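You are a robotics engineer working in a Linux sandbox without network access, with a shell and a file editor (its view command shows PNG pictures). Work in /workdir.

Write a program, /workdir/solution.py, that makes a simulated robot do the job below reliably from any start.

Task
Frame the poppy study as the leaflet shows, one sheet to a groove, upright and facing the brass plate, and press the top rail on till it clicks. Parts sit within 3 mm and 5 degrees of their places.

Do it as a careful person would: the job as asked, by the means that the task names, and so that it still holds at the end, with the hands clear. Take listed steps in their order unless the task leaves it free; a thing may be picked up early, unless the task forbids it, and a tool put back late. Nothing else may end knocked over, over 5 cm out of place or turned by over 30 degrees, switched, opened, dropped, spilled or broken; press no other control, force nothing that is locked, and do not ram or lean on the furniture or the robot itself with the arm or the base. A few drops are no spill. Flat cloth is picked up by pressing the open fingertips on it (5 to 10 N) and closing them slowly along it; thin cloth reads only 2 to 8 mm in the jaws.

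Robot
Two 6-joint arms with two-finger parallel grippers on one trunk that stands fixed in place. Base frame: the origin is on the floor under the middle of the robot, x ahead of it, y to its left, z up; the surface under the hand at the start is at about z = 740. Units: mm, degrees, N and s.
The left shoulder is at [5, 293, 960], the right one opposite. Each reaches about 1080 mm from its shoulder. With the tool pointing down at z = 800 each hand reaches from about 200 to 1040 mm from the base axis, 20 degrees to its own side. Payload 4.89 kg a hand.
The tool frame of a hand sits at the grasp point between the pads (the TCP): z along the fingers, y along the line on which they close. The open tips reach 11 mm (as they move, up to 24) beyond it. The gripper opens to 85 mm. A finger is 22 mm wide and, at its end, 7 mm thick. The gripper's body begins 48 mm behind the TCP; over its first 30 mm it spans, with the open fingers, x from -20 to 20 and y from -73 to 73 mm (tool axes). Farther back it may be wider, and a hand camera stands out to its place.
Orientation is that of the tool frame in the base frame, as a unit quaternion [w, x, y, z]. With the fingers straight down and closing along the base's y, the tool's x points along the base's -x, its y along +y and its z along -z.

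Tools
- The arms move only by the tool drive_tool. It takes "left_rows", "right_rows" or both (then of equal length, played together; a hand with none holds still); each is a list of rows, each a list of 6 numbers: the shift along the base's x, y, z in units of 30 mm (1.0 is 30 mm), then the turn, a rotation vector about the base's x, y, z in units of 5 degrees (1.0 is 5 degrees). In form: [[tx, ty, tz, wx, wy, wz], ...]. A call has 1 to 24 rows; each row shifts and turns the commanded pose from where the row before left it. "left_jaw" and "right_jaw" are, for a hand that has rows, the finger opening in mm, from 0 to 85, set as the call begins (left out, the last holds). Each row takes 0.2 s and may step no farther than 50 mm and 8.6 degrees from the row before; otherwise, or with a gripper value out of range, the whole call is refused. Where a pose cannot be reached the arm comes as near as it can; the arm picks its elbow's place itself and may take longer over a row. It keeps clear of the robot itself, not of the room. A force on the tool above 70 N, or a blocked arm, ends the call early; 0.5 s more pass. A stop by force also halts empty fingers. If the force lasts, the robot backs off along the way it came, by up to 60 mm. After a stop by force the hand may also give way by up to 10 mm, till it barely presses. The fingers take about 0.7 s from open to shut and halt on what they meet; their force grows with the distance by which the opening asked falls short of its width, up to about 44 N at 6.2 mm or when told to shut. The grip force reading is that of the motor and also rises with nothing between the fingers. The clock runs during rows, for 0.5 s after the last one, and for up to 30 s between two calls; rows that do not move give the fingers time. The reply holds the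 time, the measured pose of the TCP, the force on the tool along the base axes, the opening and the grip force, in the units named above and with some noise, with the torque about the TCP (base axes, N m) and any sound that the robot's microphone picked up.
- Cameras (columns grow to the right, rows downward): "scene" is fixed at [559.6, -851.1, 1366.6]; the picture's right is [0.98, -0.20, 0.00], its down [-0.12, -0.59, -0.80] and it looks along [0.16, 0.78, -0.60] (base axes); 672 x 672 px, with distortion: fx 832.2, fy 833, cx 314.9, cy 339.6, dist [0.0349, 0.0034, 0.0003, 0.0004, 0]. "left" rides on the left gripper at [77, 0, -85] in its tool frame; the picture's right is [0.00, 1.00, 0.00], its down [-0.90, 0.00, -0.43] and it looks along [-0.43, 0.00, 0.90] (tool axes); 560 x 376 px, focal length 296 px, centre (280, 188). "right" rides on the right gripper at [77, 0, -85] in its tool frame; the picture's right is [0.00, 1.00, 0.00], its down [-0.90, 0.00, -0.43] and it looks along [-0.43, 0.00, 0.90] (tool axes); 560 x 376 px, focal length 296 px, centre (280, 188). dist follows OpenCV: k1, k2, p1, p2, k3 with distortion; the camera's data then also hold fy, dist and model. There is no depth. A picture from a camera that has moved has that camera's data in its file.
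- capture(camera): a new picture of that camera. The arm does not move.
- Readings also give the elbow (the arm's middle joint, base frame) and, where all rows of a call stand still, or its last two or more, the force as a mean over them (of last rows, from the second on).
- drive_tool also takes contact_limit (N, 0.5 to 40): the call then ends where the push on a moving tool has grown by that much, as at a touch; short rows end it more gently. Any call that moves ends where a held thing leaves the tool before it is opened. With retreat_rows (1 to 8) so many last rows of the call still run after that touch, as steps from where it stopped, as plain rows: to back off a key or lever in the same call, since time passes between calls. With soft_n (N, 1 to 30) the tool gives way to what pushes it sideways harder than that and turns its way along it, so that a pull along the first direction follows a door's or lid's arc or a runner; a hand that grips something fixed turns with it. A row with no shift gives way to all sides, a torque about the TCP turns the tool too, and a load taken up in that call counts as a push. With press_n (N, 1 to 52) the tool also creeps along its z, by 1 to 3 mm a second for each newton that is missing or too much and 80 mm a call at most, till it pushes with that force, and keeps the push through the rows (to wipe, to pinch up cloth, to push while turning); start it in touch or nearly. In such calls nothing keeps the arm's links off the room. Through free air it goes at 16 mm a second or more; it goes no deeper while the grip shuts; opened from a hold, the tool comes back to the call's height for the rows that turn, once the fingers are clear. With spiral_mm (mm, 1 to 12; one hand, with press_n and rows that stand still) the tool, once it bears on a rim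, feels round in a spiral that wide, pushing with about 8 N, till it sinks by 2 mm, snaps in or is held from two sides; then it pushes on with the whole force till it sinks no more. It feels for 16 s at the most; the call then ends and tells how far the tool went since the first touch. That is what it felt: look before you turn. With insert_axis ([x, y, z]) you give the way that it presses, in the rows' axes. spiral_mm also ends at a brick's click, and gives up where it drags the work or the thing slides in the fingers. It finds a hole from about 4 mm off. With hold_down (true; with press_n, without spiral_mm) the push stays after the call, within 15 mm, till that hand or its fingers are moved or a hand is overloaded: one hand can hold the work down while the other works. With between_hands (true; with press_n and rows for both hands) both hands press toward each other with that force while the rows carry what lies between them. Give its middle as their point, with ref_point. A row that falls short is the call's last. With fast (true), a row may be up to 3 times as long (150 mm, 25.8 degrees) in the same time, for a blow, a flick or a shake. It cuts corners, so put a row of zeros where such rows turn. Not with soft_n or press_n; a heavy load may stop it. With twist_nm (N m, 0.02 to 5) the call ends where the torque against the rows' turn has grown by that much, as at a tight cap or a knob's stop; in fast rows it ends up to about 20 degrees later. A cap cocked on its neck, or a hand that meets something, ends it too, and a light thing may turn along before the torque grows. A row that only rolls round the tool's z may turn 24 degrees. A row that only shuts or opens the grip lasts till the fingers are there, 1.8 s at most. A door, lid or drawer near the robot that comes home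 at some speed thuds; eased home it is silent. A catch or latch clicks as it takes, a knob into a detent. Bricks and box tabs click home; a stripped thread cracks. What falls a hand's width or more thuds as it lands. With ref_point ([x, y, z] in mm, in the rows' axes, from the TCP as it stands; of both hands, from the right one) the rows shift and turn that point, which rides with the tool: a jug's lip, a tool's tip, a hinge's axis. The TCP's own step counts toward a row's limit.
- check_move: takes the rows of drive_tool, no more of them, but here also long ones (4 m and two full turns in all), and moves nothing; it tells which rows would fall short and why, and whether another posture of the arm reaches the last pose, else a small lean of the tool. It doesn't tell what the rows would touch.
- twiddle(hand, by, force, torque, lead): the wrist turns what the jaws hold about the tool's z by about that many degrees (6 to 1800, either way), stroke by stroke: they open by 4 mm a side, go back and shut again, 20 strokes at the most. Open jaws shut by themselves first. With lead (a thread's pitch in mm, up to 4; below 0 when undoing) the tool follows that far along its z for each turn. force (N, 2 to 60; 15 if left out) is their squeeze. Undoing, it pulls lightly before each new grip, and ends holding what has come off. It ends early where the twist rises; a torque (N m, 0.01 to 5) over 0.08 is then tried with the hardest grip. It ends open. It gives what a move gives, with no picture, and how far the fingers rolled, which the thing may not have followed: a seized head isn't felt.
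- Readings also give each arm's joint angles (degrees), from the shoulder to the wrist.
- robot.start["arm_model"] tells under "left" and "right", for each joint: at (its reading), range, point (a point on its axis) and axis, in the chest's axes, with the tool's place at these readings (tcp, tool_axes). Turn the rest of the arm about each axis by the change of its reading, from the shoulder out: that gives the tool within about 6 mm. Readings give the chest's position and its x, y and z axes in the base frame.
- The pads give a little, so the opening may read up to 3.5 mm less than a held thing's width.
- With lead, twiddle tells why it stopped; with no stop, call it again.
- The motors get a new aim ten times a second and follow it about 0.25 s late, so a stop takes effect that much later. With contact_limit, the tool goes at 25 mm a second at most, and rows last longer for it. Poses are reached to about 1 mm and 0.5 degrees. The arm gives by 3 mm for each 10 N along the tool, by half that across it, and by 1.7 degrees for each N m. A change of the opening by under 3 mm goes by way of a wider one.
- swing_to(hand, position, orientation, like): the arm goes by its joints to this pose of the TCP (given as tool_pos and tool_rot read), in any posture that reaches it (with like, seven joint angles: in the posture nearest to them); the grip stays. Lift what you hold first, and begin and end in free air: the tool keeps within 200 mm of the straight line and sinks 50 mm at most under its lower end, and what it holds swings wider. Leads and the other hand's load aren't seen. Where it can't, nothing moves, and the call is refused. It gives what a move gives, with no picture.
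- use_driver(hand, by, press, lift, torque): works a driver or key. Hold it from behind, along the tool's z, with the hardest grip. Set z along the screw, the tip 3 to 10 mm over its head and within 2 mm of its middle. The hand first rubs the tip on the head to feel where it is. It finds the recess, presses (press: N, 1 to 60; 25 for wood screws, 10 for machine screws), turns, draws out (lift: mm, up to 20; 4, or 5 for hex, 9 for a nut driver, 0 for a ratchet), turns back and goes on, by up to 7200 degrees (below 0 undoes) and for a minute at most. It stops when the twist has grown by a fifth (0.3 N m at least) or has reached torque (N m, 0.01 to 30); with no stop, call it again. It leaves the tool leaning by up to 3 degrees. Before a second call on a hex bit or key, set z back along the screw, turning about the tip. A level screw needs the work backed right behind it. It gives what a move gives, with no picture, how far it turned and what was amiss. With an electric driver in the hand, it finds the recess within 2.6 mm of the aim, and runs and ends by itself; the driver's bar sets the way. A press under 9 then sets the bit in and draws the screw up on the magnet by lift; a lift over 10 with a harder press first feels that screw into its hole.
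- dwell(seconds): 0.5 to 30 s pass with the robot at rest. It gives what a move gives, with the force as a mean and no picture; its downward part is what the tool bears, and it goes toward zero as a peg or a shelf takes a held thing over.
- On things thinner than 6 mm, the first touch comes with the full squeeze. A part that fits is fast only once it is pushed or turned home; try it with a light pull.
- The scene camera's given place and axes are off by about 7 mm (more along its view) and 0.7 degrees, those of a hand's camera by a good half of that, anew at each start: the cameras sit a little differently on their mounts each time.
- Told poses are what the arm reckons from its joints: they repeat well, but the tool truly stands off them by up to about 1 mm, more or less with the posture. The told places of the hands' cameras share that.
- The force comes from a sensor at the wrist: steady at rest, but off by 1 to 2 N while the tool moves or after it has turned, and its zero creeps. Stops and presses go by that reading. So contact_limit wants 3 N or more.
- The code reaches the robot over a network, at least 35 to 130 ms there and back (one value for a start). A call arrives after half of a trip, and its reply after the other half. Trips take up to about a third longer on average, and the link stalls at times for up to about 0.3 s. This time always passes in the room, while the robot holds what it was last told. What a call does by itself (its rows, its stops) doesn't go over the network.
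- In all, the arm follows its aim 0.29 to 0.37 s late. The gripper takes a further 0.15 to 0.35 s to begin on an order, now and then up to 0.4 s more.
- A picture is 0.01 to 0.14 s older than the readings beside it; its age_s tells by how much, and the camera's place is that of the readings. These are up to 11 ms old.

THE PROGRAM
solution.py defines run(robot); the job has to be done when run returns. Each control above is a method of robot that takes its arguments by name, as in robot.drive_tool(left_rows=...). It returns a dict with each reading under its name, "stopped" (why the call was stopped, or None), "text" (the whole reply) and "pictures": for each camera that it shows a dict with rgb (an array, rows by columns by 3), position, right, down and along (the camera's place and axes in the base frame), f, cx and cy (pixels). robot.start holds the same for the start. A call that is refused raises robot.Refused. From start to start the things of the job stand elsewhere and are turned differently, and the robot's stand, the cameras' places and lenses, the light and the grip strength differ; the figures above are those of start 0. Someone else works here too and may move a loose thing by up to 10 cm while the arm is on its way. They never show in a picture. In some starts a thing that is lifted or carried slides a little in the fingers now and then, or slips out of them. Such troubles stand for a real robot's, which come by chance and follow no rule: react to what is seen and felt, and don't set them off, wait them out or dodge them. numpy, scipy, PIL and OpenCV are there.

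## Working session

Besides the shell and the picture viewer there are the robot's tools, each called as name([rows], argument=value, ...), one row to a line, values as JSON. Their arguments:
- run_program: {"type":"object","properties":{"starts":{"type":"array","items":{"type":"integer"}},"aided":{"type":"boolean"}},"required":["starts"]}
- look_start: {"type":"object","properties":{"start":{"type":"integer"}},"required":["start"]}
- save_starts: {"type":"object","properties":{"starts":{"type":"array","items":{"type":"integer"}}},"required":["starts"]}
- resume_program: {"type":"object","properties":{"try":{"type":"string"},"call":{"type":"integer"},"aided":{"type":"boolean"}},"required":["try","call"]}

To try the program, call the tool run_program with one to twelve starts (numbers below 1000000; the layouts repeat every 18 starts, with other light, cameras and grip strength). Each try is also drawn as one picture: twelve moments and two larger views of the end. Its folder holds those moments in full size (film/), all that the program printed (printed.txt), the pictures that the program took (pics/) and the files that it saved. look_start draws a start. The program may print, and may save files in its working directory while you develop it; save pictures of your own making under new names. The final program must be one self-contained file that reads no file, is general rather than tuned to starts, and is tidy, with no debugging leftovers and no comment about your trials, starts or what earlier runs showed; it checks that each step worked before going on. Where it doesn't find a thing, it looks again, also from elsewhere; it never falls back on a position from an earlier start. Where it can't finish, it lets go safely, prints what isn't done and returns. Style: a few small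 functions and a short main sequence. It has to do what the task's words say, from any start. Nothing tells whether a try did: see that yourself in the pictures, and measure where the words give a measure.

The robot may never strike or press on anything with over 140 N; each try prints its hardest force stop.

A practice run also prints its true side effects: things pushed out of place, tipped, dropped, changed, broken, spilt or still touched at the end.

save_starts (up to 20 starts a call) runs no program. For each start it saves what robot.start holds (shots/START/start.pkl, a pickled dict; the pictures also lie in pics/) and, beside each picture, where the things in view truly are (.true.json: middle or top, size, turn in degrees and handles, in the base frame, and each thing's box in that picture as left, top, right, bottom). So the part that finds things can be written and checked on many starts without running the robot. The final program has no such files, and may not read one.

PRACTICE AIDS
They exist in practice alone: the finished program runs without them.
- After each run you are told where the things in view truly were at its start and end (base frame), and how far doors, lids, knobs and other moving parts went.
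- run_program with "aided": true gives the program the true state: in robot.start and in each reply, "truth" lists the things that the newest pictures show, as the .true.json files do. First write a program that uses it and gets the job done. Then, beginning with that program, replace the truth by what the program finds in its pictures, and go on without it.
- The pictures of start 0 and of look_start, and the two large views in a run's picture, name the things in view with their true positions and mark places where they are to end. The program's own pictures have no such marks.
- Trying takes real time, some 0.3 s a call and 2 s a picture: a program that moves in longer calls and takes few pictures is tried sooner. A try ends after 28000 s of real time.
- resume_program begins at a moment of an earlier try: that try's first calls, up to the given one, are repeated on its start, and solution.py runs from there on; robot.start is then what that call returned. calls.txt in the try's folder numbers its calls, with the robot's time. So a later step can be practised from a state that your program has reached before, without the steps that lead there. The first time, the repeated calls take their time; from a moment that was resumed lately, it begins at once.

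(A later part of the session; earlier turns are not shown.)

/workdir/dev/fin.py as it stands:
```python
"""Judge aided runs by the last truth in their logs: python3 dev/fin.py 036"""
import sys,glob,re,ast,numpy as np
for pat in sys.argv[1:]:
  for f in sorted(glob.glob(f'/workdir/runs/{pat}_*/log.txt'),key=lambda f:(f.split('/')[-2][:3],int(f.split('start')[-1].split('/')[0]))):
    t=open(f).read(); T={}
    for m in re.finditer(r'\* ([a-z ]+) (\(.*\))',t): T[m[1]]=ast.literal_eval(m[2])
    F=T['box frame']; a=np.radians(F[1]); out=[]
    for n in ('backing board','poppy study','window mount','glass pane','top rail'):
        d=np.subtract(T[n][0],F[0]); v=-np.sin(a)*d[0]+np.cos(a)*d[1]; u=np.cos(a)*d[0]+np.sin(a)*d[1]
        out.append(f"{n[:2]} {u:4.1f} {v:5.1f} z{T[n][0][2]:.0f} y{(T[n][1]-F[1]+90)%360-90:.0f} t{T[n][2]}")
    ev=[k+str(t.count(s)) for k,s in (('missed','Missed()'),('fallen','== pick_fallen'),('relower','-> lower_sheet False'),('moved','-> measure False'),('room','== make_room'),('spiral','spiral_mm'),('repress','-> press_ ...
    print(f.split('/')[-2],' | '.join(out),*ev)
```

run_program(starts=[38,45,48,51], aided=true)

```text
start 38: the program ran to its end; ended at 364 s after 189 calls; force stops 0; side effects: bf study on the floor; picture: runs/037_start38/film.png
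truly, at the start (base frame, mm): box frame middle [767.0, -309.0, 822.0], turned -91.0 degrees; glass pane middle [686.0, -103.0, 803.0], turned -91.0 degrees; window mount middle [793.0, -514.0, 803.0], turned -91.0 degrees; poppy study middle [679.0, -513.0, 803.0], turned -91.0 degrees; backing board middle [796.0, -104.0, 803.0], turned -91.0 degrees; top rail middle [624.0, -83.0, 757.0], turned 79.0 degrees; framing board middle [727.0, -308.0, 753.0], turned -91.0 degrees
truly, at the end (base frame, mm): box frame middle [767.0, -309.0, 822.0], turned -91.0 degrees; glass pane middle [686.0, -103.0, 803.0], turned -91.0 degrees; window mount middle [789.0, -514.0, 803.0], turned -90.0 degrees; poppy study middle [174.0, -1288.0, 2.0], turned -129.0 degrees; backing board middle [780.0, -309.0, 830.0], turned -91.0 degrees; top rail middle [624.0, -83.0, 757.0], turned 79.0 degrees; yellow painting shirt middle [721.0, 335.0, 764.0], its own corners (two of the hem, then the upper outer ends) [[697.0, 362.0, 741.0], [684.0, 315.0, 742.0], [746.0, 244.0, 741.0], [626.0, 413.0, 743.0]], the middle of its top edge [724.0, 376.0, 741.0], 25% lying open; red duster middle [719.0, -1003.0, 754.0], its own corners [[802.0, -942.0, 741.0], [799.0, -1056.0, 741.0], [728.0, -1117.0, 741.0], [598.0, -973.0, 741.0]], 42% lying open
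Stopped: the poppy study is not to be seen. Not fitted: poppy study, window mount, glass pane, top rail.

start 45: the program ran to its end; ended at 290 s after 154 calls; force stops 0; side effects: bf study on the floor; picture: runs/037_start45/film.png
truly, at the start (base frame, mm): box frame middle [797.0, -268.0, 822.0], turned 90.0 degrees; glass pane middle [648.0, -51.0, 803.0], turned -90.0 degrees; window mount middle [763.0, -461.0, 803.0], turned -90.0 degrees; poppy study middle [649.0, -461.0, 803.0], turned -90.0 degrees; backing board middle [758.0, -51.0, 803.0], turned -90.0 degrees; top rail middle [579.0, -196.0, 757.0], turned 100.0 degrees; framing board middle [693.0, -256.0, 753.0], turned -90.0 degrees
truly, at the end (base frame, mm): box frame middle [797.0, -268.0, 822.0], turned 90.0 degrees; glass pane middle [648.0, -51.0, 803.0], turned -90.0 degrees; window mount middle [765.0, -461.0, 803.0], turned -90.0 degrees; poppy study middle [376.0, -723.0, 2.0], turned -101.0 degrees; backing board middle [784.0, -267.0, 830.0], turned 90.0 degrees; red duster middle [669.0, -953.0, 754.0], its own corners [[752.0, -892.0, 741.0], [749.0, -1006.0, 741.0], [678.0, -1067.0, 741.0], [548.0, -923.0, 741.0]], 42% lying open; yellow painting shirt middle [671.0, 385.0, 764.0], its own corners (two of the hem, then the upper outer ends) [[647.0, 412.0, 741.0], [634.0, 364.0, 742.0], [696.0, 294.0, 741.0], [576.0, 463.0, 743.0]], the middle of its top edge [674.0, 426.0, 741.0], 25% lying open; orange duster middle [849.0, -789.0, 755.0], its own corners [[868.0, -763.0, 741.0], [879.0, -847.0, 741.0], [809.0, -740.0, 741.0], [793.0, -678.0, 741.0]], 35% lying open
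Stopped: the poppy study is not to be seen. Not fitted: poppy study, window mount, glass pane, top rail.

start 48: the program ran to its end; ended at 745 s after 412 calls; force stops 0; side effects: none; picture: runs/037_start48/film.png
truly, at the start (base frame, mm): box frame middle [774.0, -234.0, 822.0], turned -88.0 degrees; glass pane middle [682.0, -32.0, 803.0], turned -88.0 degrees; window mount middle [810.0, -438.0, 803.0], turned -88.0 degrees; poppy study middle [697.0, -442.0, 803.0], turned -88.0 degrees; backing board middle [792.0, -28.0, 803.0], turned -88.0 degrees; top rail middle [599.0, -250.0, 757.0], turned -74.0 degrees; framing board middle [734.0, -235.0, 753.0], turned -88.0 degrees
truly, at the end (base frame, mm): box frame middle [774.0, -234.0, 822.0], turned -88.0 degrees; glass pane middle [761.0, -235.0, 830.0], turned -88.0 degrees; window mount middle [770.0, -234.0, 830.0], turned -88.0 degrees; poppy study middle [779.0, -235.0, 830.0], turned -88.0 degrees; top rail middle [774.0, -234.0, 896.0], turned -88.0 degrees; framing board middle [734.0, -235.0, 753.0], turned -88.0 degrees; frame leaflet middle [1050.0, -305.0, 873.0], turned -106.0 degrees
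The study is framed and the top rail has clicked on.

start 51: the program ran to its end; ended at 651 s after 342 calls; force stops 0; side effects: none; picture: runs/037_start51/film.png
truly, at the start (base frame, mm): box frame middle [770.0, -236.0, 822.0], turned -88.0 degrees; glass pane middle [678.0, -35.0, 803.0], turned -88.0 degrees; window mount middle [806.0, -440.0, 803.0], turned -88.0 degrees; poppy study middle [693.0, -444.0, 803.0], turned -88.0 degrees; backing board middle [788.0, -30.0, 803.0], turned -88.0 degrees; top rail middle [630.0, -323.0, 757.0], turned 86.0 degrees; framing board middle [730.0, -238.0, 753.0], turned -88.0 degrees
truly, at the end (base frame, mm): box frame middle [770.0, -236.0, 822.0], turned -88.0 degrees; glass pane middle [757.0, -236.0, 830.0], turned -88.0 degrees; window mount middle [766.0, -236.0, 830.0], turned -88.0 degrees; poppy study middle [775.0, -236.0, 830.0], turned -88.0 degrees; top rail middle [770.0, -236.0, 896.0], turned 92.0 degrees; framing board middle [730.0, -238.0, 753.0], turned -88.0 degrees; frame leaflet middle [1030.0, -251.0, 873.0], turned -89.0 degrees; yellow painting shirt middle [721.0, 385.0, 764.0], its own corners (two of the hem, then the upper outer ends) [[697.0, 412.0, 741.0], [684.0, 365.0, 742.0], [746.0, 294.0, 741.0], [626.0, 463.0, 743.0]], the middle of its top edge [724.0, 426.0, 741.0], 25% lying open
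The study is framed and the top rail has clicked on.
```

```bash
cd /workdir && python3 dev/fin.py 037; f() { awk "/HOOK topple $2/{f=1} f" runs/$1/log.txt | grep "best_fit.*$2\|\* $2\|!!\|== scoop\|== slide\|== turn\|== lower\|heard\|STOP" | cut -c1-150 | sed -n $3p; }; echo == 39; f 036_start39 poppy 14,62; echo == 38; f 037_start38 poppy 14,75
```

```text
037_start38 ba -0.2  13.0 z830 y0 t0 | po 989.2 -575.8 z2 y-38 t90 | wi 204.6  25.6 z803 y1 t0 | gl -204.6 -84.6 z803 y0 t0 | to -223.5 -146.9 z757 y170 t0 missed2 fallen2 relower1 reboard4
037_start45 ba  1.0  13.0 z830 y0 t0 | po -455.0 421.0 z2 y169 t90 | wi -193.0  32.0 z803 y180 t7 | gl 217.0 149.0 z803 y180 t0 | to 72.0 218.0 z757 y10 t0 fallen2 reboard4
037_start48 ba -0.5  13.0 z830 y0 t0 | po  1.2   5.0 z830 y0 t180 | wi -0.1  -4.0 z830 y0 t180 | gl  0.5 -13.0 z830 y0 t0 | to  0.0   0.0 z896 y0 t0 missed4 fallen4
037_start51 ba  0.5  13.0 z830 y0 t0 | po  0.2   5.0 z830 y0 t0 | wi -0.1  -4.0 z830 y0 t0 | gl -0.5 -13.0 z830 y0 t0 | to  0.0   0.0 z896 y180 t0 fallen3
== 39
  == slide poppy study
   #182 297.6 r [568.0, -507.2, 773.5] 1.9 F [-0.5, 0.6, 1.5] gap 29.5 0.1 {'contact_limit': 3} STOP  the force on the tool changed by as much as  
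         * poppy study ([570.0, -575.0, 750.0], -88.0, 90, [748.0, 752.0])
         * poppy study ([570.0, -573.0, 750.0], -88.0, 90, [748.0, 752.0])
         * poppy study ([570.0, -627.0, 742.0], -88.0, 90, [740.0, 744.0])
   best_fit [41, 42] 78 1.00 poppy study mid[ 569.97 -625.56  741.63] x[ 0.03 -1.   -0.  ] top[-1.   -0.03  0.01]
  == slide poppy study
   #194 321.0 r [616.4, -624.2, 765.3] -88.2 F [0.1, 0.3, 1.9] gap 29.5 0.2 {'contact_limit': 3} STOP  the force on the tool changed by as much as  
         * poppy study ([521.0, -632.0, 742.0], -86.0, 90, [740.0, 744.0])
   best_fit [43, 44] 78 1.00 poppy study mid[ 520.84 -631.03  742.28] x[ 0.07 -1.    0.  ] top[-1.   -0.07  0.02]
  == slide poppy study
   #206 344.4 r [516.3, -564.5, 765.4] 3.7 F [-0.2, 0.7, 1.6] gap 29.5 0.1 {'contact_limit': 3} STOP  the force on the tool changed by as much as  
         * poppy study ([523.0, -703.0, 742.0], -86.0, 90, [740.0, 744.0])
         * poppy study ([523.0, -695.0, 742.0], -86.0, 90, [740.0, 744.0])
   best_fit [45, 46] 78 1.00 poppy study mid[ 522.5  -694.19  742.36] x[ 0.08 -1.   -0.  ] top[-1.   -0.08  0.  ]
  == slide poppy study
   #218 367.3 r [518.0, -628.0, 765.3] 4.3 F [0.0, 0.3, 0.3] gap 30.1 0.0 {'contact_limit': 3} STOP  the force on the tool changed by as much as  
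         * poppy study ([523.0, -693.0, 742.0], -86.0, 90, [740.0, 744.0])
         * poppy study ([523.0, -717.0, 742.0], -86.0, 90, [740.0, 744.0])
   best_fit [47, 48] 78 1.00 poppy study mid[ 522.62 -716.21  742.1 ] x[ 0.08 -1.    0.  ] top[-1.   -0.08  0.01]
  == scoop poppy study
         * poppy study ([528.0, -717.0, 758.0], -86.0, 73, [740.0, 776.0])
         * poppy study ([539.0, -715.0, 767.0], -85.0, 62, [740.0, 795.0])
         * poppy study ([539.0, -715.0, 864.0], -85.0, 59, [834.0, 894.0])
   #234 399.0 r [577.9, -711.9, 1035.4] 94.5 F [1.9, 0.1, -0.1] gap 0.0 28.3  STOP  the held thing left the tool; the commanded  
         * poppy study ([655.0, -702.0, 742.0], -85.0, 90, [740.0, 744.0])
   !! scoop Missed()
  !! pick_fallen Missed()
  best_fit [49, 50] 9 0.44 poppy study mid[ 637.36 -479.92  802.13] yaw -89.80 tilt[-0.16 -0.02]
   best_fit [53, 54] 78 0.98 poppy study mid[ 654.4  -701.05  741.22] x[ 0.09 -1.   -0.  ] top[-1.   -0.09  0.  ]
  == slide poppy study
   #259 436.4 r [701.0, -697.6, 765.0] -85.0 F [-0.2, 0.0, 1.3] gap 30.1 0.4 {'contact_limit': 3} STOP  the force on the tool changed by as much as  
         * poppy study ([654.0, -701.0, 742.0], -85.0, 90, [740.0, 744.0])
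         * poppy study ([561.0, -707.0, 742.0], -85.0, 90, [740.0, 744.0])
         * poppy study ([518.0, -708.0, 742.0], -85.0, 90, [740.0, 744.0])
   best_fit [58, 59] 78 0.98 poppy study mid[ 517.43 -707.06  742.27] x[ 0.09 -1.   -0.  ] top[-1.   -0.09  0.01]
  == scoop poppy study
         * poppy study ([524.0, -708.0, 758.0], -85.0, 107, [740.0, 775.0])
         * poppy study ([536.0, -708.0, 767.0], -85.0, 118, [740.0, 795.0])
         * poppy study ([534.0, -707.0, 863.0], -86.0, 121, [832.0, 893.0])
         * poppy study ([573.0, -705.0, 973.0], -85.0, 180, [918.0, 1029.0])
       * poppy study ([573.0, -704.0, 975.0], -85.0, 180, [919.0, 1030.0])
 == lower_sheet poppy study
         * poppy study ([726.0, -251.0, 968.0], -90.0, 180, [912.0, 1023.0])
          * poppy study ([726.0, -251.0, 967.0], -90.0, 180, [912.0, 1023.0])
    best_fit [60] 9 0.97 poppy study mid[ 725.67 -251.15  967.34] yaw -90.08 tilt[0.16 0.3 ]
         * poppy study ([726.0, -250.0, 960.0], -90.0, 180, [904.0, 1015.0])
         * poppy study ([727.0, -250.0, 944.0], -90.0, 180, [889.0, 1000.0])
    best_fit [62] 9 0.95 poppy study mid[ 726.81 -249.12  943.99] yaw -89.57 tilt[0.19 0.27]
== 38
         * poppy study ([732.0, -662.0, 747.0], -90.0, 90, [740.0, 753.0])
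         * poppy study ([731.0, -655.0, 747.0], -91.0, 90, [740.0, 754.0])
   best_fit [36, 37] 78 0.99 poppy study mid[ 729.92 -655.77  746.41] x[-0.02 -1.   -0.05] top[-1.    0.02  0.01]
  == slide poppy study
   #129 228.9 r [731.8, -589.2, 773.8] -1.3 F [-0.2, 0.0, 1.3] gap 30.0 0.1 {'contact_limit': 3} STOP  the force on the tool changed by as much as  
         * poppy study ([731.0, -656.0, 748.0], -91.0, 90, [744.0, 753.0])
         * poppy study ([731.0, -685.0, 742.0], -91.0, 90, [740.0, 744.0])
         * poppy study ([731.0, -684.0, 742.0], -91.0, 90, [740.0, 744.0])
   best_fit [38, 39] 78 0.99 poppy study mid[ 729.84 -684.13  742.68] x[-0.02 -1.    0.  ] top[-1.    0.02  0.02]
  == slide poppy study
   #141 256.9 r [776.8, -684.9, 765.6] 88.8 F [-0.5, 0.4, 1.8] gap 30.4 0.4 {'contact_limit': 3} STOP  the force on the tool changed by as much as  
         * poppy study ([730.0, -684.0, 742.0], -91.0, 90, [740.0, 744.0])
         * poppy study ([632.0, -686.0, 742.0], -91.0, 90, [740.0, 744.0])
         * poppy study ([560.0, -688.0, 742.0], -91.0, 90, [740.0, 744.0])
         * poppy study ([552.0, -687.0, 742.0], -91.0, 90, [740.0, 744.0])
   best_fit [40, 41] 78 0.98 poppy study mid[ 550.85 -688.22  742.01] x[-0.01 -1.    0.  ] top[-1.    0.01  0.02]
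  == slide poppy study
   #154 287.7 r [552.0, -622.2, 765.7] -0.9 F [-0.3, 0.1, 1.1] gap 30.0 0.0 {'contact_limit': 3} STOP  the force on the tool changed by as much as  
         * poppy study ([552.0, -688.0, 742.0], -91.0, 90, [740.0, 744.0])
         * poppy study ([552.0, -690.0, 742.0], -91.0, 90, [740.0, 744.0])
         * poppy study ([552.0, -720.0, 742.0], -91.0, 90, [740.0, 744.0])
         * poppy study ([551.0, -726.0, 742.0], -91.0, 90, [740.0, 744.0])
   best_fit [42, 43] 78 0.99 poppy study mid[ 550.33 -726.69  741.75] x[-0.01 -1.    0.  ] top[-1.    0.01  0.02]
  == scoop poppy study
         * poppy study ([556.0, -726.0, 758.0], -91.0, 107, [740.0, 776.0])
         * poppy study ([567.0, -725.0, 768.0], -90.0, 118, [740.0, 796.0])
         * poppy study ([566.0, -724.0, 862.0], -90.0, 122, [831.0, 894.0])
         * poppy study ([606.0, -725.0, 975.0], -90.0, 179, [918.0, 1031.0])
  == turn_over poppy study
         * poppy study ([562.0, -724.0, 997.0], -91.0, 129, [960.0, 1035.0])
         * poppy study ([562.0, -726.0, 791.0], -91.0, 129, [755.0, 828.0])
         * poppy study ([563.0, -725.0, 766.0], -91.0, 129, [729.0, 802.0])
   #174 328.7 r [608.2, -727.6, 804.6] -91.3 F [0.5, 0.5, 0.0] gap 21.8 0.1 {'right_jaw': 21.9}  ['heard: thud, thud']
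         * poppy study ([267.0, -1279.0, 78.0], -105.0, 110, [8.0, 148.0])
         * poppy study ([174.0, -1288.0, 2.0], -129.0, 90, [0.0, 4.0])
    best_fit [44, 45] 78 0.77 poppy study mid[ 647.58 -534.91  754.53] x[-0.02 -1.    0.  ] top[-0.99  0.02 -0.13]
    best_fit [45, 46] 78 0.74 poppy study mid[ 647.74 -535.44  756.63] x[-0.02 -1.    0.01] top[-0.99  0.02 -0.1 ]
    best_fit [46, 47] 78 0.78 poppy study mid[ 726.72 -495.17  775.89] x[-0.03 -1.    0.03] top[-1.    0.03  0.04]
    best_fit [47, 48] 78 0.74 poppy study mid[ 729.73 -536.88  765.79] x[-0.02 -0.99 -0.12] top[-1.    0.03 -0.05]
    best_fit [48, 49] 78 0.75 poppy study mid[ 481.41 -760.66  754.7 ] x[-0.01 -1.    0.06] top[-0.96 -0.01 -0.27]
    !! find_fallen Failure('the poppy study is not to be seen')
   !! pick_fallen Failure('the poppy study is not to be seen')
  !! pick_fallen Failure('the poppy study is not to be seen')
 !! frame_sheet Failure('the poppy study is not to be seen')
```

```bash
cd /workdir && f() { awk "/HOOK topple $2/{f=1} f" runs/$1/log.txt | grep "best_fit.*$2\|\* $2\|!!\|== scoop\|== slide\|== turn\|== lower\|heard\|held thing\|table's" | cut -c1-140 | sed -n $3p; }; echo == 48; f 037_start48 poppy 1,92; grep -n "table's edge" runs/037_start38/log.txt | cut -c1-150; grep -A9 "#141 " runs/037_start38/log.txt | cut -c1-170
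```

```text
== 48
       * poppy study ([697.0, -442.0, 827.0], -88.0, 0, [772.0, 882.0])
       * poppy study ([712.0, -441.0, 825.0], -88.0, 8, [770.0, 879.0])
       * poppy study ([750.0, -440.0, 768.0], -88.0, 90, [766.0, 770.0])
  best_fit [17, 18] 9 0.56 poppy study mid[ 697.24 -440.78  802.28] yaw -87.91 tilt[ 0.49 -0.03]
   best_fit [21, 22] 78 0.98 poppy study mid[ 750.65 -439.19  767.62] x[ 0.03 -1.    0.01] top[-1.   -0.03 -0.01]
   best_fit [23, 24, 25] 30 1.00 table's edge mid[ 547.32 -441.11  740.  ] yaw -89.95 tilt[0. 0.]
  == slide poppy study
         * poppy study ([750.0, -442.0, 768.0], -88.0, 90, [766.0, 771.0])
         * poppy study ([754.0, -535.0, 768.0], -88.0, 90, [766.0, 770.0])
         * poppy study ([756.0, -593.0, 746.0], -87.0, 90, [740.0, 753.0])
         * poppy study ([755.0, -592.0, 746.0], -88.0, 90, [740.0, 753.0])
         * poppy study ([755.0, -592.0, 747.0], -88.0, 90, [740.0, 753.0])
   best_fit [26, 27] 78 0.99 poppy study mid[ 755.   -591.68  747.02] x[ 0.04 -1.   -0.06] top[-1.   -0.04 -0.01]
  == slide poppy study
         * poppy study ([756.0, -592.0, 747.0], -88.0, 90, [740.0, 753.0])
         * poppy study ([756.0, -593.0, 746.0], -88.0, 90, [740.0, 753.0])
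         * poppy study ([757.0, -613.0, 742.0], -88.0, 90, [740.0, 744.0])
   best_fit [28, 29] 78 0.99 poppy study mid[ 756.67 -612.94  741.91] x[ 0.04 -1.   -0.  ] top[-1.   -0.04  0.01]
  == slide poppy study
         * poppy study ([756.0, -613.0, 742.0], -88.0, 90, [740.0, 744.0])
         * poppy study ([663.0, -620.0, 742.0], -88.0, 90, [740.0, 744.0])
         * poppy study ([569.0, -627.0, 742.0], -88.0, 90, [740.0, 744.0])
   best_fit [30, 31] 78 0.99 poppy study mid[ 568.92 -626.3   742.31] x[ 0.04 -1.    0.01] top[-1.   -0.04 -0.07]
  == slide poppy study
         * poppy study ([570.0, -721.0, 742.0], -88.0, 90, [740.0, 744.0])
   best_fit [32, 33] 78 0.98 poppy study mid[ 569.78 -720.94  741.42] x[ 0.04 -1.    0.01] top[-1.   -0.04 -0.02]
  == scoop poppy study
         * poppy study ([612.0, -782.0, 742.0], -88.0, 90, [740.0, 744.0])
   !! scoop Missed()
  !! pick_fallen Missed()
  best_fit [34, 35] 9 0.36 poppy study mid[ 696.71 -455.75  802.16] yaw -87.77 tilt[ 0.96 -0.1 ]
   best_fit [38, 39] 78 0.88 poppy study mid[ 611.6  -779.03  745.76] x[ 0.03 -1.   -0.01] top[-1.   -0.03  0.  ]
   best_fit [40, 41, 42] 30 1.00 table's edge mid[ 547.53 -700.    740.  ] yaw -89.95 tilt[0. 0.]
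  == slide poppy study
         * poppy study ([611.0, -782.0, 742.0], -88.0, 90, [740.0, 744.0])
         * poppy study ([567.0, -786.0, 742.0], -88.0, 90, [740.0, 744.0])
   best_fit [43, 44] 78 0.98 poppy study mid[ 567.09 -785.18  741.16] x[ 0.04 -1.    0.02] top[-1.   -0.04  0.  ]
  == scoop poppy study
         * poppy study ([572.0, -786.0, 757.0], -87.0, 106, [740.0, 775.0])
         * poppy study ([584.0, -784.0, 767.0], -87.0, 117, [740.0, 794.0])
         * poppy study ([587.0, -783.0, 860.0], -86.0, 121, [830.0, 891.0])
         * poppy study ([622.0, -782.0, 968.0], -87.0, 178, [910.0, 1026.0])
       * poppy study ([622.0, -782.0, 970.0], -87.0, 178, [912.0, 1028.0])
 == lower_sheet poppy study
         * poppy study ([779.0, -234.0, 966.0], -88.0, 178, [909.0, 1024.0])
          * poppy study ([779.0, -234.0, 966.0], -88.0, 178, [909.0, 1023.0])
          * poppy study ([779.0, -234.0, 966.0], -88.0, 178, [909.0, 1024.0])
    best_fit [45] 9 0.95 poppy study mid[ 779.06 -233.15  966.41] yaw -88.05 tilt[-0.51  1.99]
         * poppy study ([780.0, -234.0, 961.0], -88.0, 180, [905.0, 1016.0])
         * poppy study ([778.0, -234.0, 944.0], -88.0, 180, [889.0, 1000.0])
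    best_fit [47] 9 0.94 poppy study mid[ 778.52 -233.44  944.51] yaw -88.02 tilt[-0.22 -0.29]
        * poppy study ([779.0, -234.0, 928.0], -88.0, 180, [873.0, 984.0])
        * poppy study ([779.0, -234.0, 845.0], -88.0, 180, [790.0, 901.0])
       * poppy study ([779.0, -235.0, 830.0], -88.0, 180, [775.0, 885.0])
   best_fit [58, 59, 60] 30 0.98 table's edge mid[ 547.3  -438.54  740.  ] yaw -89.97 tilt[0. 0.]
  == slide window mount
  == slide window mount
  == slide window mount
  == scoop window mount
 == lower_sheet window mount
   #273 513.9 r [683.4, -520.3, 1033.0] -86.3 F [-1.6, -1.7, 2.3] gap 0.0 21.8  STOP  the held thing left the tool; the commanded  ['heard: 
   !! line_up Missed()
  !! lower_sheet Missed()
   best_fit [73, 74, 75] 30 1.00 table's edge mid[ 547.51 -687.91  740.  ] yaw -89.96 tilt[0. 0.]
  == slide window mount
  == slide window mount
  == scoop window mount
 == lower_sheet window mount
 == lower_sheet glass pane
  #406 736.8 r [774.2, -234.1, 912.8] -87.9 F [-0.6, -0.2, 0.4] gap 44.2 28.8 {'contact_limit': 6} STOP  the force on the tool changed by as
254:   best_fit [33, 34, 35] 30 0.99 table's edge mid[ 546.29 -510.99  740.  ] yaw -90.00 tilt[0. 0.]
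   #141 256.9 r [776.8, -684.9, 765.6] 88.8 F [-0.5, 0.4, 1.8] gap 30.4 0.4 {'contact_limit': 3} STOP  the force on the tool changed by as much as  
   #142 258.6 r [777.1, -684.9, 766.6] 88.8 F [-0.6, 0.0, 4.7] gap 18.3 0.9 {'press_n': 4, 'right_jaw': 18}  
         * poppy study ([730.0, -684.0, 742.0], -91.0, 90, [740.0, 744.0])
   #143 264.2 r [681.5, -686.9, 765.5] 89.4 F [0.9, 0.5, 3.2] gap 18.7 0.0 {'press_n': 6}  
         * poppy study ([632.0, -686.0, 742.0], -91.0, 90, [740.0, 744.0])
   #144 269.2 r [613.5, -688.6, 766.0] 89.3 F [0.1, 1.4, 8.7] gap 17.9 0.3 {'press_n': 6}  
         * poppy study ([560.0, -688.0, 742.0], -91.0, 90, [740.0, 744.0])
   #145 271.5 r [613.6, -688.3, 765.7] 89.3 F [-0.3, 0.1, 0.5] gap 35.5 0.0 {'right_jaw': 35.9}  
         * poppy study ([552.0, -687.0, 742.0], -91.0, 90, [740.0, 744.0])
  -> slide True
```

```bash
cd /workdir && wc -l dev/vision.py dev/task.py && cat dev/mk.sh && cat dev/vision.py
```

```text
  419 dev/vision.py
  655 dev/task.py
 1074 total
#!/bin/bash
cd /workdir
cat dev/vision.py dev/task.py > dev/sol.py
if [ "$1" = clean ]; then cp dev/sol.py solution.py; else
(cat dev/sol.py; echo; echo "TRACE='$(cat dev/trace.txt)'.split()"; echo "HOOK=dict($1)"; cat dev/tail.py) > solution.py; fi
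python3 -c "import ast;ast.parse(open('solution.py').read())"; wc -l dev/sol.py
"""Frame the poppy study: four sheets go into their grooves, then the top rail is pressed on.

The right hand works; the left hand's camera watches what it holds. Things are found by fitting
box models to the edges in the hand cameras' pictures. Lengths are in mm, angles in degrees.
A thing's own axes: x along it, y toward its back, z up from its foot.
"""
from itertools import product

import cv2
import numpy as np
from scipy.optimize import linear_sum_assignment
from scipy.spatial.transform import Rotation

TABLE_Z, BOARD_Z = 740.0, 748.0
STANDS = [(x, y) for y in (-45, 65) for x in (-205, 205)]
SHEET_HEIGHT, RAIL_HEIGHT = 110.0, 19.0
SHEET_MIDDLE = np.array([0, 0, SHEET_HEIGHT / 2])
POST_TOP, GROOVE_FLOOR, PEG_TOP = 138.0, 27.0, 148.0
GROOVES = (13.5, 4.5, -4.5, -13.5)
# Faces against the board's wood (brightness, red, blue): backing, the study's sky and back, mount.
FACES = [(-0.42, -0.1, 0.28), (0.0, -0.25, 0.45), (-0.2, 0.03, 0.05), (0.03, -0.08, 0.15)]

CAMERA_AT, SIGHT = np.array([77.0, 0.0, -85.0]), 15.0
WORK_AREA, SEARCH_RADII = (665, -260), (350,) * 6 + (110,) * 4 + (40,) * 2
VANTAGES = [(-65, 0), (65, 0), (-15, -190), (-15, 190), (155, 0), (-125, 0)]
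PARK = {"left": (450, 300, 1100), "right": (520, -500, 1100)}
CLEAR_Z, CARRY_Z = 990.0, 1035.0
GRIP_DEPTH, TRIES, STILL = 28.0, 8, [0.0] * 6
SLIDING_GAP, SCOOP_SLOPES, BESIDE_ARM = 30.0, (30, 35, 40), -705.0
CAMERA_BOX = np.array([(50, -25, -120), (105, 25, -55)])
HALF_TURN = np.diag([-1.0, -1.0, 1.0, 1.0])
EITHER_WAY = [np.eye(4), HALF_TURN]

# Shares of a thing's edges that a picture must bear out.
SURE, GOOD, FAIR = 0.82, 0.6, 0.35
# How far a pose may be off: three shifts and three turns, in the thing's own axes.
FIXED = (0.01,) * 6
LEVEL, ON_BOARD = (10, 10, 3, 0.01, 0.01, 3), (10, 10, 0.1, 0.01, 0.01, 3)
NEARLY = (1, 1, 0.1, 0.01, 0.01, 0.2)
MOUNT, NEARLY_MOUNT = (5, 5, 5, 1, 1, 1), (1, 1, 1, 0.2, 0.2, 0.2)
IN_STAND = (10, 0.5, 0.5, 3, 0.3, 0.5)
SHEET_IN_HAND, RAIL_IN_HAND = (8, 0.3, 8, 0.2, 3, 0.2), (8, 0.5, 8, 1.5, 3, 0.2)
LYING, FALLEN, ACROSS = (10, 10, 4, 8, 3, 3), (10, 5, 10, 8, 3, 4), (0.01, 10, 0.01, 0.01, 0.01, 3)


class Failure(Exception):
    """A step could not be done."""


class Missed(Exception):
    """The part has left the fingers, or is not where they expected it."""


# ---------------------------------------------------------------- poses and shapes

def pose(shift=(0, 0, 0), turn=(0, 0, 0)):
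    matrix = np.eye(4)
    matrix[:3, :3] = Rotation.from_rotvec(turn, degrees=True).as_matrix()
    matrix[:3, 3] = shift
    return matrix


def twist(matrix):
    """The six numbers that pose() makes this matrix from."""
    return np.r_[matrix[:3, 3], Rotation.from_matrix(matrix[:3, :3]).as_rotvec(degrees=True)]


def inverse(matrix):
    return np.linalg.inv(matrix)


def carry(matrix, points):
    return np.asarray(points, float) @ matrix[:3, :3].T + matrix[:3, 3]


def yaw_of(matrix):
    return np.degrees(np.arctan2(-matrix[0, 1], matrix[1, 1]))


def footprint(thing):
    """The level pose on the board's plane that lies under the thing's middle and runs along it."""
    x, y, _ = carry(thing.pose, thing.boxes[0].mean(0))
    return pose((x, y, BOARD_Z), (0, 0, np.degrees(np.arctan2(thing.pose[1, 0], thing.pose[0, 0]))))


def about(point, turn):
    """A turn about this point."""
    return pose(point, turn) @ pose(np.negative(point))


def grid(*axes):
    return np.array(list(product(*axes)), float)


def box(x, y, z):
    """Lower and upper corner of a box; a single number is a half-width."""
    return np.array([sorted(s) if np.ndim(s) else (-s, s) for s in (x, y, z)], float).T


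def inside(points, boxes, margin=0.0):
    points = points[:, None]
    return ((points > boxes[:, 0] - margin) & (points < boxes[:, 1] + margin)).all(2).any(1)


def bounds(matrix, boxes):
    """The upright boxes that enclose these boxes after a move."""
    middle = carry(matrix, np.mean(boxes, 1))
    half = np.ptp(boxes, axis=1) / 2 @ np.abs(matrix[:3, :3]).T
    return np.stack([middle - half, middle + half], 1)


def is_clear(place, boxes, things, margin=1.5):
    """Whether these boxes, at this pose, keep off the table and these things."""
    def meet(ones, others):
        ones, others = ones[:, None], np.asarray(others)
        return ((ones[..., 0, :] < others[:, 1] + margin) & (ones[..., 1, :] > others[:, 0] - margin)).all(2)

    moves = [inverse(thing.pose) @ place for thing in things]
    return bounds(place, boxes)[:, 0, 2].min() > TABLE_Z + margin and not any(
        (meet(bounds(move, boxes), thing.boxes) & meet(bounds(inverse(move), thing.boxes), boxes).T).any()
        for move, thing in zip(moves, things))


def edge_samples(boxes, spacing):
    """Points and directions along the edges of the solid that the boxes make up."""
    points, directions = [], []
    for (low, high), axis in product(boxes, range(3)):
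        count = max(1, round((high - low)[axis] / spacing))
        places = [(low[k], high[k]) for k in range(3)]
        places[axis] = np.linspace(low[axis], high[axis], 2 * count + 1)[1::2]
        samples = grid(*places)
        around = grid(*[(0,) if k == axis else (-0.1, 0.1) for k in range(3)])
        on_edge = sum(inside(samples + step, boxes) for step in around) % 2 == 1
        points.append(samples[on_edge])
        directions.append(np.tile(np.eye(3)[axis], (on_edge.sum(), 1)))
    return np.vstack(points), np.vstack(directions)


class Thing:
    """A rigid thing made of boxes, with the pose at which it was last seen."""

    def __init__(self, name, boxes, spacing=4.0, skip=None, clear=False):
        self.name, self.boxes, self.clear = name, np.array(boxes), clear
        points, directions = edge_samples(self.boxes, spacing)
        keep = ~inside(points, np.array(skip)) if skip else np.ones(len(points), bool)
        self.points, self.directions = points[keep], directions[keep]
        self.width = np.ptp(self.boxes[0, :, 1])
        self.pose = self.stand = None


def make_board():
    cheeks = [box((x - 50, x + 50), (y + 2.5 * s, y + 14.5 * s), (0, 18))
              for x, y in STANDS for s in (-1, 1)]
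    slots = [box((x - 51, x + 51), (y - 3, y + 3), (-1, 19)) for x, y in STANDS]
    return Thing("framing board", [box(300, 130, (-8, 0))] + cheeks, 7.0, slots)


def make_frame():
    posts = [box((69 * s, 98 * s), 22, (14, POST_TOP)) for s in (-1, 1)]
    base, sill, plate = box(105, 50, (0, 14)), box(69, 22, (14, 32)), box(35, (-44, -28), (14, 14.6))
    return Thing("box frame", [base, sill, plate] + posts, skip=[box(80, 21.5, (15, 150))])


def make_sheet(name, thickness, clear=False):
    return Thing(name, [box(75, thickness / 2, (0, SHEET_HEIGHT))], 3.0, clear=clear)


def make_rail():
    return Thing("top rail", [box(98, 22, (0, RAIL_HEIGHT))], 3.0)


def make_leaflet_zone():
    """The space behind the board, in the board's axes, where the leaflet leans; it is kept out of."""
    return Thing("leaflet", [box(600, (205, 500), (-8, 40)), box(600, (230, 500), (40, 260))], 99, clear=True)


def make_table_edge():
    return Thing("table's edge", [box(500, (0, 100), (-20, 0))], 8.0,
                 [box(510, (1, 101), 21), box(510, 1, (-21, -1))])


def tip_reach(gap):
    """How far the fingertips stand beyond the TCP at this opening."""
    return 24 - 13 * (gap / 85) ** 2.5


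def gripper_boxes(gap):
    """Fingertips, links and body of a gripper, in tool axes."""
    half, tip = gap / 2, tip_reach(gap)
    fingers = [box(11, (s * half, s * (half + 8)), (tip - 20, tip)) for s in (-1, 1)]
    knuckles = [box(13, (s * half, s * (half + 22)), (tip - 48, tip - 20)) for s in (-1, 1)]
    links = [box(20, (s * half, s * (half + 45)), (-48, tip - 48)) for s in (-1, 1)]
    return np.array(fingers + knuckles + links + [box(38, 73, (-200, -48))])


# ---------------------------------------------------------------- seeing

class Camera:
    """A hand's camera; pose is how it truly sits against its told place."""

    def __init__(self):
        self.pose = np.eye(4)


class View:
    """One picture, with the grippers that may hide things in it."""

    def __init__(self, picture, camera, grippers):
        self.image = cv2.GaussianBlur(picture["rgb"].astype(np.float32), (0, 0), 0.6)
        self.told = pose(picture["position"])
        axes = np.array([picture["right"], picture["down"], picture["along"]]).T
        self.told[:3, :3] = Rotation.from_matrix(axes).as_matrix()
        self.f, self.centre = picture["f"], np.array([picture["cx"], picture["cy"]]) - 0.5
        self.camera, self.grippers = camera, grippers

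    @property
    def pose(self):
        return self.told @ self.camera.pose

    def pixels(self, points):
        local = carry(inverse(self.pose), points)
        return local[:, :2] / np.maximum(local[:, 2:], 1) * self.f + self.centre

    def colours(self, pixels):
        """Colours at a 2-d array of pixels."""
        return cv2.remap(self.image, pixels.astype(np.float32), None, cv2.INTER_LINEAR,
                         borderMode=cv2.BORDER_REPLICATE)

    def shows(self, points, things=()):
        """Which points lie in the picture, hidden neither by a gripper nor by these things."""
        pixels = self.pixels(points)
        seen = ((pixels > 3) & (pixels < np.array(self.image.shape[1::-1]) - 4)).all(1)
        solids = [(t.pose, t.boxes + [[0.05], [-0.05]]) for t in things if not t.clear]
        solids += [(tool, boxes + [[-2], [2]]) for tool, boxes in self.grippers]
        for place, boxes in solids:
            local = inverse(place)
            eye = carry(local, self.pose[:3, 3])
            rays = carry(local, points[seen]) - eye + 1e-9
            cuts = (boxes[:, :, None] - eye) / rays
            enter, leave = cuts.min(1).max(2), cuts.max(1).min(2)
            seen[seen] = ~((enter < leave) & (enter > 0) & (enter < 1)).any(0)
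        return seen


def match_edges(view, thing, scene, reach):
    """Pair the thing's visible edge points with edges in the picture, up to reach pixels off.

    Gives the points, their edges' normals, where along these the picture's edges lie, and how
    clear each is (0 to 1).
    """
    world = carry(thing.pose, thing.points)
    pixels = view.pixels(world)
    along = view.pixels(world + thing.directions @ thing.pose[:3, :3].T) - pixels
    length = np.linalg.norm(along, axis=1)
    use = view.shows(world, scene) & (length > 0.15)
    if use.sum() < 10:
        return None
    pixels, along = pixels[use], along[use] / length[use, None]
    normals = along[:, ::-1] * (1, -1)
    offsets = np.arange(-reach - 5, reach + 5.1, 0.5)
    line = pixels[:, None] + offsets[:, None] * normals[:, None]
    profile = sum(view.colours(line + s * along[:, None]) for s in (-1.5, 0, 1.5)) / 3
    slope = np.linalg.norm(np.gradient(profile, 0.5, axis=1), axis=2)
    before, after = np.roll(slope, 1, 1), np.roll(slope, -1, 1)
    peaks = (slope >= before) & (slope > after)
    peaks[:, [0, -1]] = False
    clarity = peaks * slope ** 2 / (slope ** 2 + 8.0 ** 2)
    rows = np.arange(len(pixels))

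    near = cv2.GaussianBlur(clarity, (9, 1), 1.2 + reach / 10)
    shifts = grid(*[np.arange(-reach, reach + 0.1, 0.5 if reach < 6 else 1)] * 2)
    shifts = shifts[np.linalg.norm(shifts, axis=1) <= reach]
    columns = np.rint((shifts @ normals.T - offsets[0]) * 2).astype(int)
    votes = near[rows, columns].sum(1) * (1 - 0.1 * (shifts ** 2).sum(1) / (reach ** 2 + 1))
    expected = normals @ shifts[votes.argmax()]

    spread = 1.0 + reach / 10
    liked = clarity * np.exp(-0.5 * ((offsets - expected[:, None]) / spread) ** 2)
    best = rows, liked.argmax(1)
    bend = np.minimum(before[best] + after[best] - 2 * slope[best], -1e-6)
    found = offsets[best[1]] + np.clip(0.25 * (before[best] - after[best]) / bend, -0.25, 0.25)
    weight = clarity[best] * (np.abs(found - expected) < 2.5 * spread)
    return thing.points[use], normals, (pixels * normals).sum(1) + found, weight


def edge_errors(view, thing, points, normals, targets):
    """Pixel errors of matched points, and how they change with the thing's and the camera's pose."""
    to_camera = inverse(view.pose) @ thing.pose
    seen = carry(to_camera, points)
    flat = seen[:, :2] / seen[:, 2:]
    errors = ((flat * view.f + view.centre) * normals).sum(1) - targets
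    push = np.c_[normals, -(flat * normals).sum(1)] * view.f / seen[:, 2:]
    own = push @ to_camera[:3, :3]
    return errors, {thing: np.c_[own, np.radians(np.cross(points, own))],
                    view.camera: -np.c_[push, np.radians(np.cross(seen, push))]}


def fit(views, scene, doubts, reach=12):
    """Move things and cameras till the models' edges lie on those in the pictures.

    doubts gives, for each thing or camera that may move, how far off its pose may be (3 shifts,
    3 turns). The scene's things may hide each other.
    """
    slots = {item: slice(6 * k, 6 * k + 6) for k, item in enumerate(doubts)}
    first = {item: item.pose for item in doubts}
    stiffness = 1 / np.concatenate(list(doubts.values())) ** 2
    for radius in (reach, reach // 2, reach // 4, 0, 0):
        pairs = [(view, thing, match_edges(view, thing, scene, radius))
                 for view in views for thing in doubts if isinstance(thing, Thing)]
        pairs = [pair for pair in pairs if pair[2]]
        for tolerance in (radius + 1, radius / 3 + 0.7, 0.7, 0.5):
            system = np.diag(stiffness)
            pull = stiffness * np.concatenate([twist(inverse(first[i]) @ i.pose) for i in doubts])
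            for view, thing, (points, normals, targets, weight) in pairs:
                errors, parts = edge_errors(view, thing, points, normals, targets)
                slopes = np.zeros((len(errors), len(pull)))
                for item in parts.keys() & slots.keys():
                    slopes[:, slots[item]] = parts[item]
                weighted = slopes.T * weight / (1 + (errors / tolerance) ** 2) / 2
                system += weighted @ slopes
                pull += weighted @ errors
            step = -np.linalg.solve(system, pull)
            for item, slot in slots.items():
                item.pose = item.pose @ pose(step[slot][:3], step[slot][3:])


def support(views, thing, scene):
    """The share of the thing's visible edges that the pictures bear out."""
    borne, visible = 0, 0
    for view in views:
        if matched := match_edges(view, thing, scene, 0):
            errors, _ = edge_errors(view, thing, *matched[:3])
            borne += np.sum((np.abs(errors) < 1.0) & (matched[3] > 0.3))
            visible += len(errors)
    return borne / max(visible, len(thing.points) / 5)


def calibrate(view, scene, things):
    """Find how the view's camera sits, from things whose places are known."""
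    tried = []
    for turn in grid((-1.3, 0, 1.3), (-1.3, 0, 1.3), (0,)):
        view.camera.pose = pose(turn=turn)
        fit([view], scene, {**dict.fromkeys(things, FIXED), view.camera: MOUNT}, 6)
        tried.append((sum(support([view], thing, scene) for thing in things), view.camera.pose))
    view.camera.pose = max(tried, key=lambda result: result[0])[1]


def colour_of(views, thing, points, scene):
    """The median colour at these points of a thing."""
    world = carry(thing.pose, points)
    found = np.vstack([view.colours(view.pixels(world)[None])[0][view.shows(world, scene)]
                       for view in views])
    if len(found) < len(points) / 3:
        raise Failure(f"the {thing.name} is hidden")
    return np.median(found, 0) + 1


def plan_view(views, scene, points, redness):
    """At a level grid of points: whether it is redder than this (-1 to 1), and its edges.

    An edge is a complex number whose angle is twice that of the edge's normal.
    """
    red, edges, looks = 0, 0, 0
    flat, shape = points.reshape(-1, 3), points.shape[:2]
    for view in views:
        rgb = np.log(view.colours(view.pixels(flat).reshape(*shape, 2)) + 5)
        dy, dx = np.gradient(rgb, axis=(0, 1))
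        seen = view.shows(flat, scene).reshape(shape)
        red += seen * np.clip((rgb[..., 0] - rgb[..., 1] - redness) / 0.07, -1, 1)
        edges += seen * ((dx + 1j * dy) ** 2).sum(2) / ((dx ** 2 + dy ** 2).sum(2) + 0.003)
        looks += seen
    red, edges = red / np.maximum(looks, 1), edges / np.maximum(looks, 1)
    for thing in scene:
        taken = inside(carry(inverse(thing.pose), flat), thing.boxes, 5).reshape(shape)
        red[taken], edges[taken] = -1, 0
    return red, edges


def search(views, scene, middle, size, height, redness):
    """Likely poses of a level rectangle near the middle: by its outline and, if it is red, its colour."""
    def contrast(image, plus, minus):
        kernel = plus / plus.sum() - minus / minus.sum()
        return cv2.filter2D(image, -1, kernel, borderType=cv2.BORDER_CONSTANT)

    cell = 3.0
    xs, ys = np.arange(400, 1050, cell), np.arange(-950, 450, cell)
    points = np.stack(np.broadcast_arrays(xs, ys[:, None], BOARD_Z + height), 2)
    red, edges = plan_view(views, scene, points, redness or 0)
    span = np.arange(-(n := int(np.hypot(*size) / 2 / cell) + 5), n + 1) * cell
    yaws, scores = np.arange(-180, 0, 2), []
    for turn in np.exp(-1j * np.radians(yaws)):
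        local = (span + 1j * span[:, None]) * turn
        end, side = np.abs(local.real) - size[0] / 2, np.abs(local.imag) - size[1] / 2
        beyond = np.maximum(end, side)
        outline = np.abs(beyond) < 4
        scores.append(contrast((edges * turn ** 2).real, outline & (end > side), outline & (side > end)))
        if redness is not None:
            scores[-1] += contrast(red, beyond < 0, (beyond > 0) & (beyond < 12))
    best, best_yaw = np.max(scores, 0), yaws[np.argmax(scores, 0)]
    guesses = []
    for radius in SEARCH_RADII:
        best[np.linalg.norm(points[..., :2] - middle, axis=2) > radius] = -9
        row, column = np.unravel_index(best.argmax(), best.shape)
        guesses.append(pose(points[row, column] - (0, 0, height), (0, 0, best_yaw[row, column])))
        cv2.circle(best, (int(column), int(row)), 8, -9, -1)
    return guesses


def best_fit(views, scene, thing, guesses, doubt, possible=lambda place: True):
    """Fit the thing from each guess and keep the possible pose that the pictures bear out best."""
    tried = [(0.0, thing.pose)]
    for guess in guesses:
        thing.pose = guess
        solids = list({*scene, thing})
        fit(views, solids, {thing: doubt})
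        if possible(thing.pose):
            tried.append((support(views, thing, solids), thing.pose))
    score, thing.pose = max(tried, key=lambda result: result[0])
    return score
```

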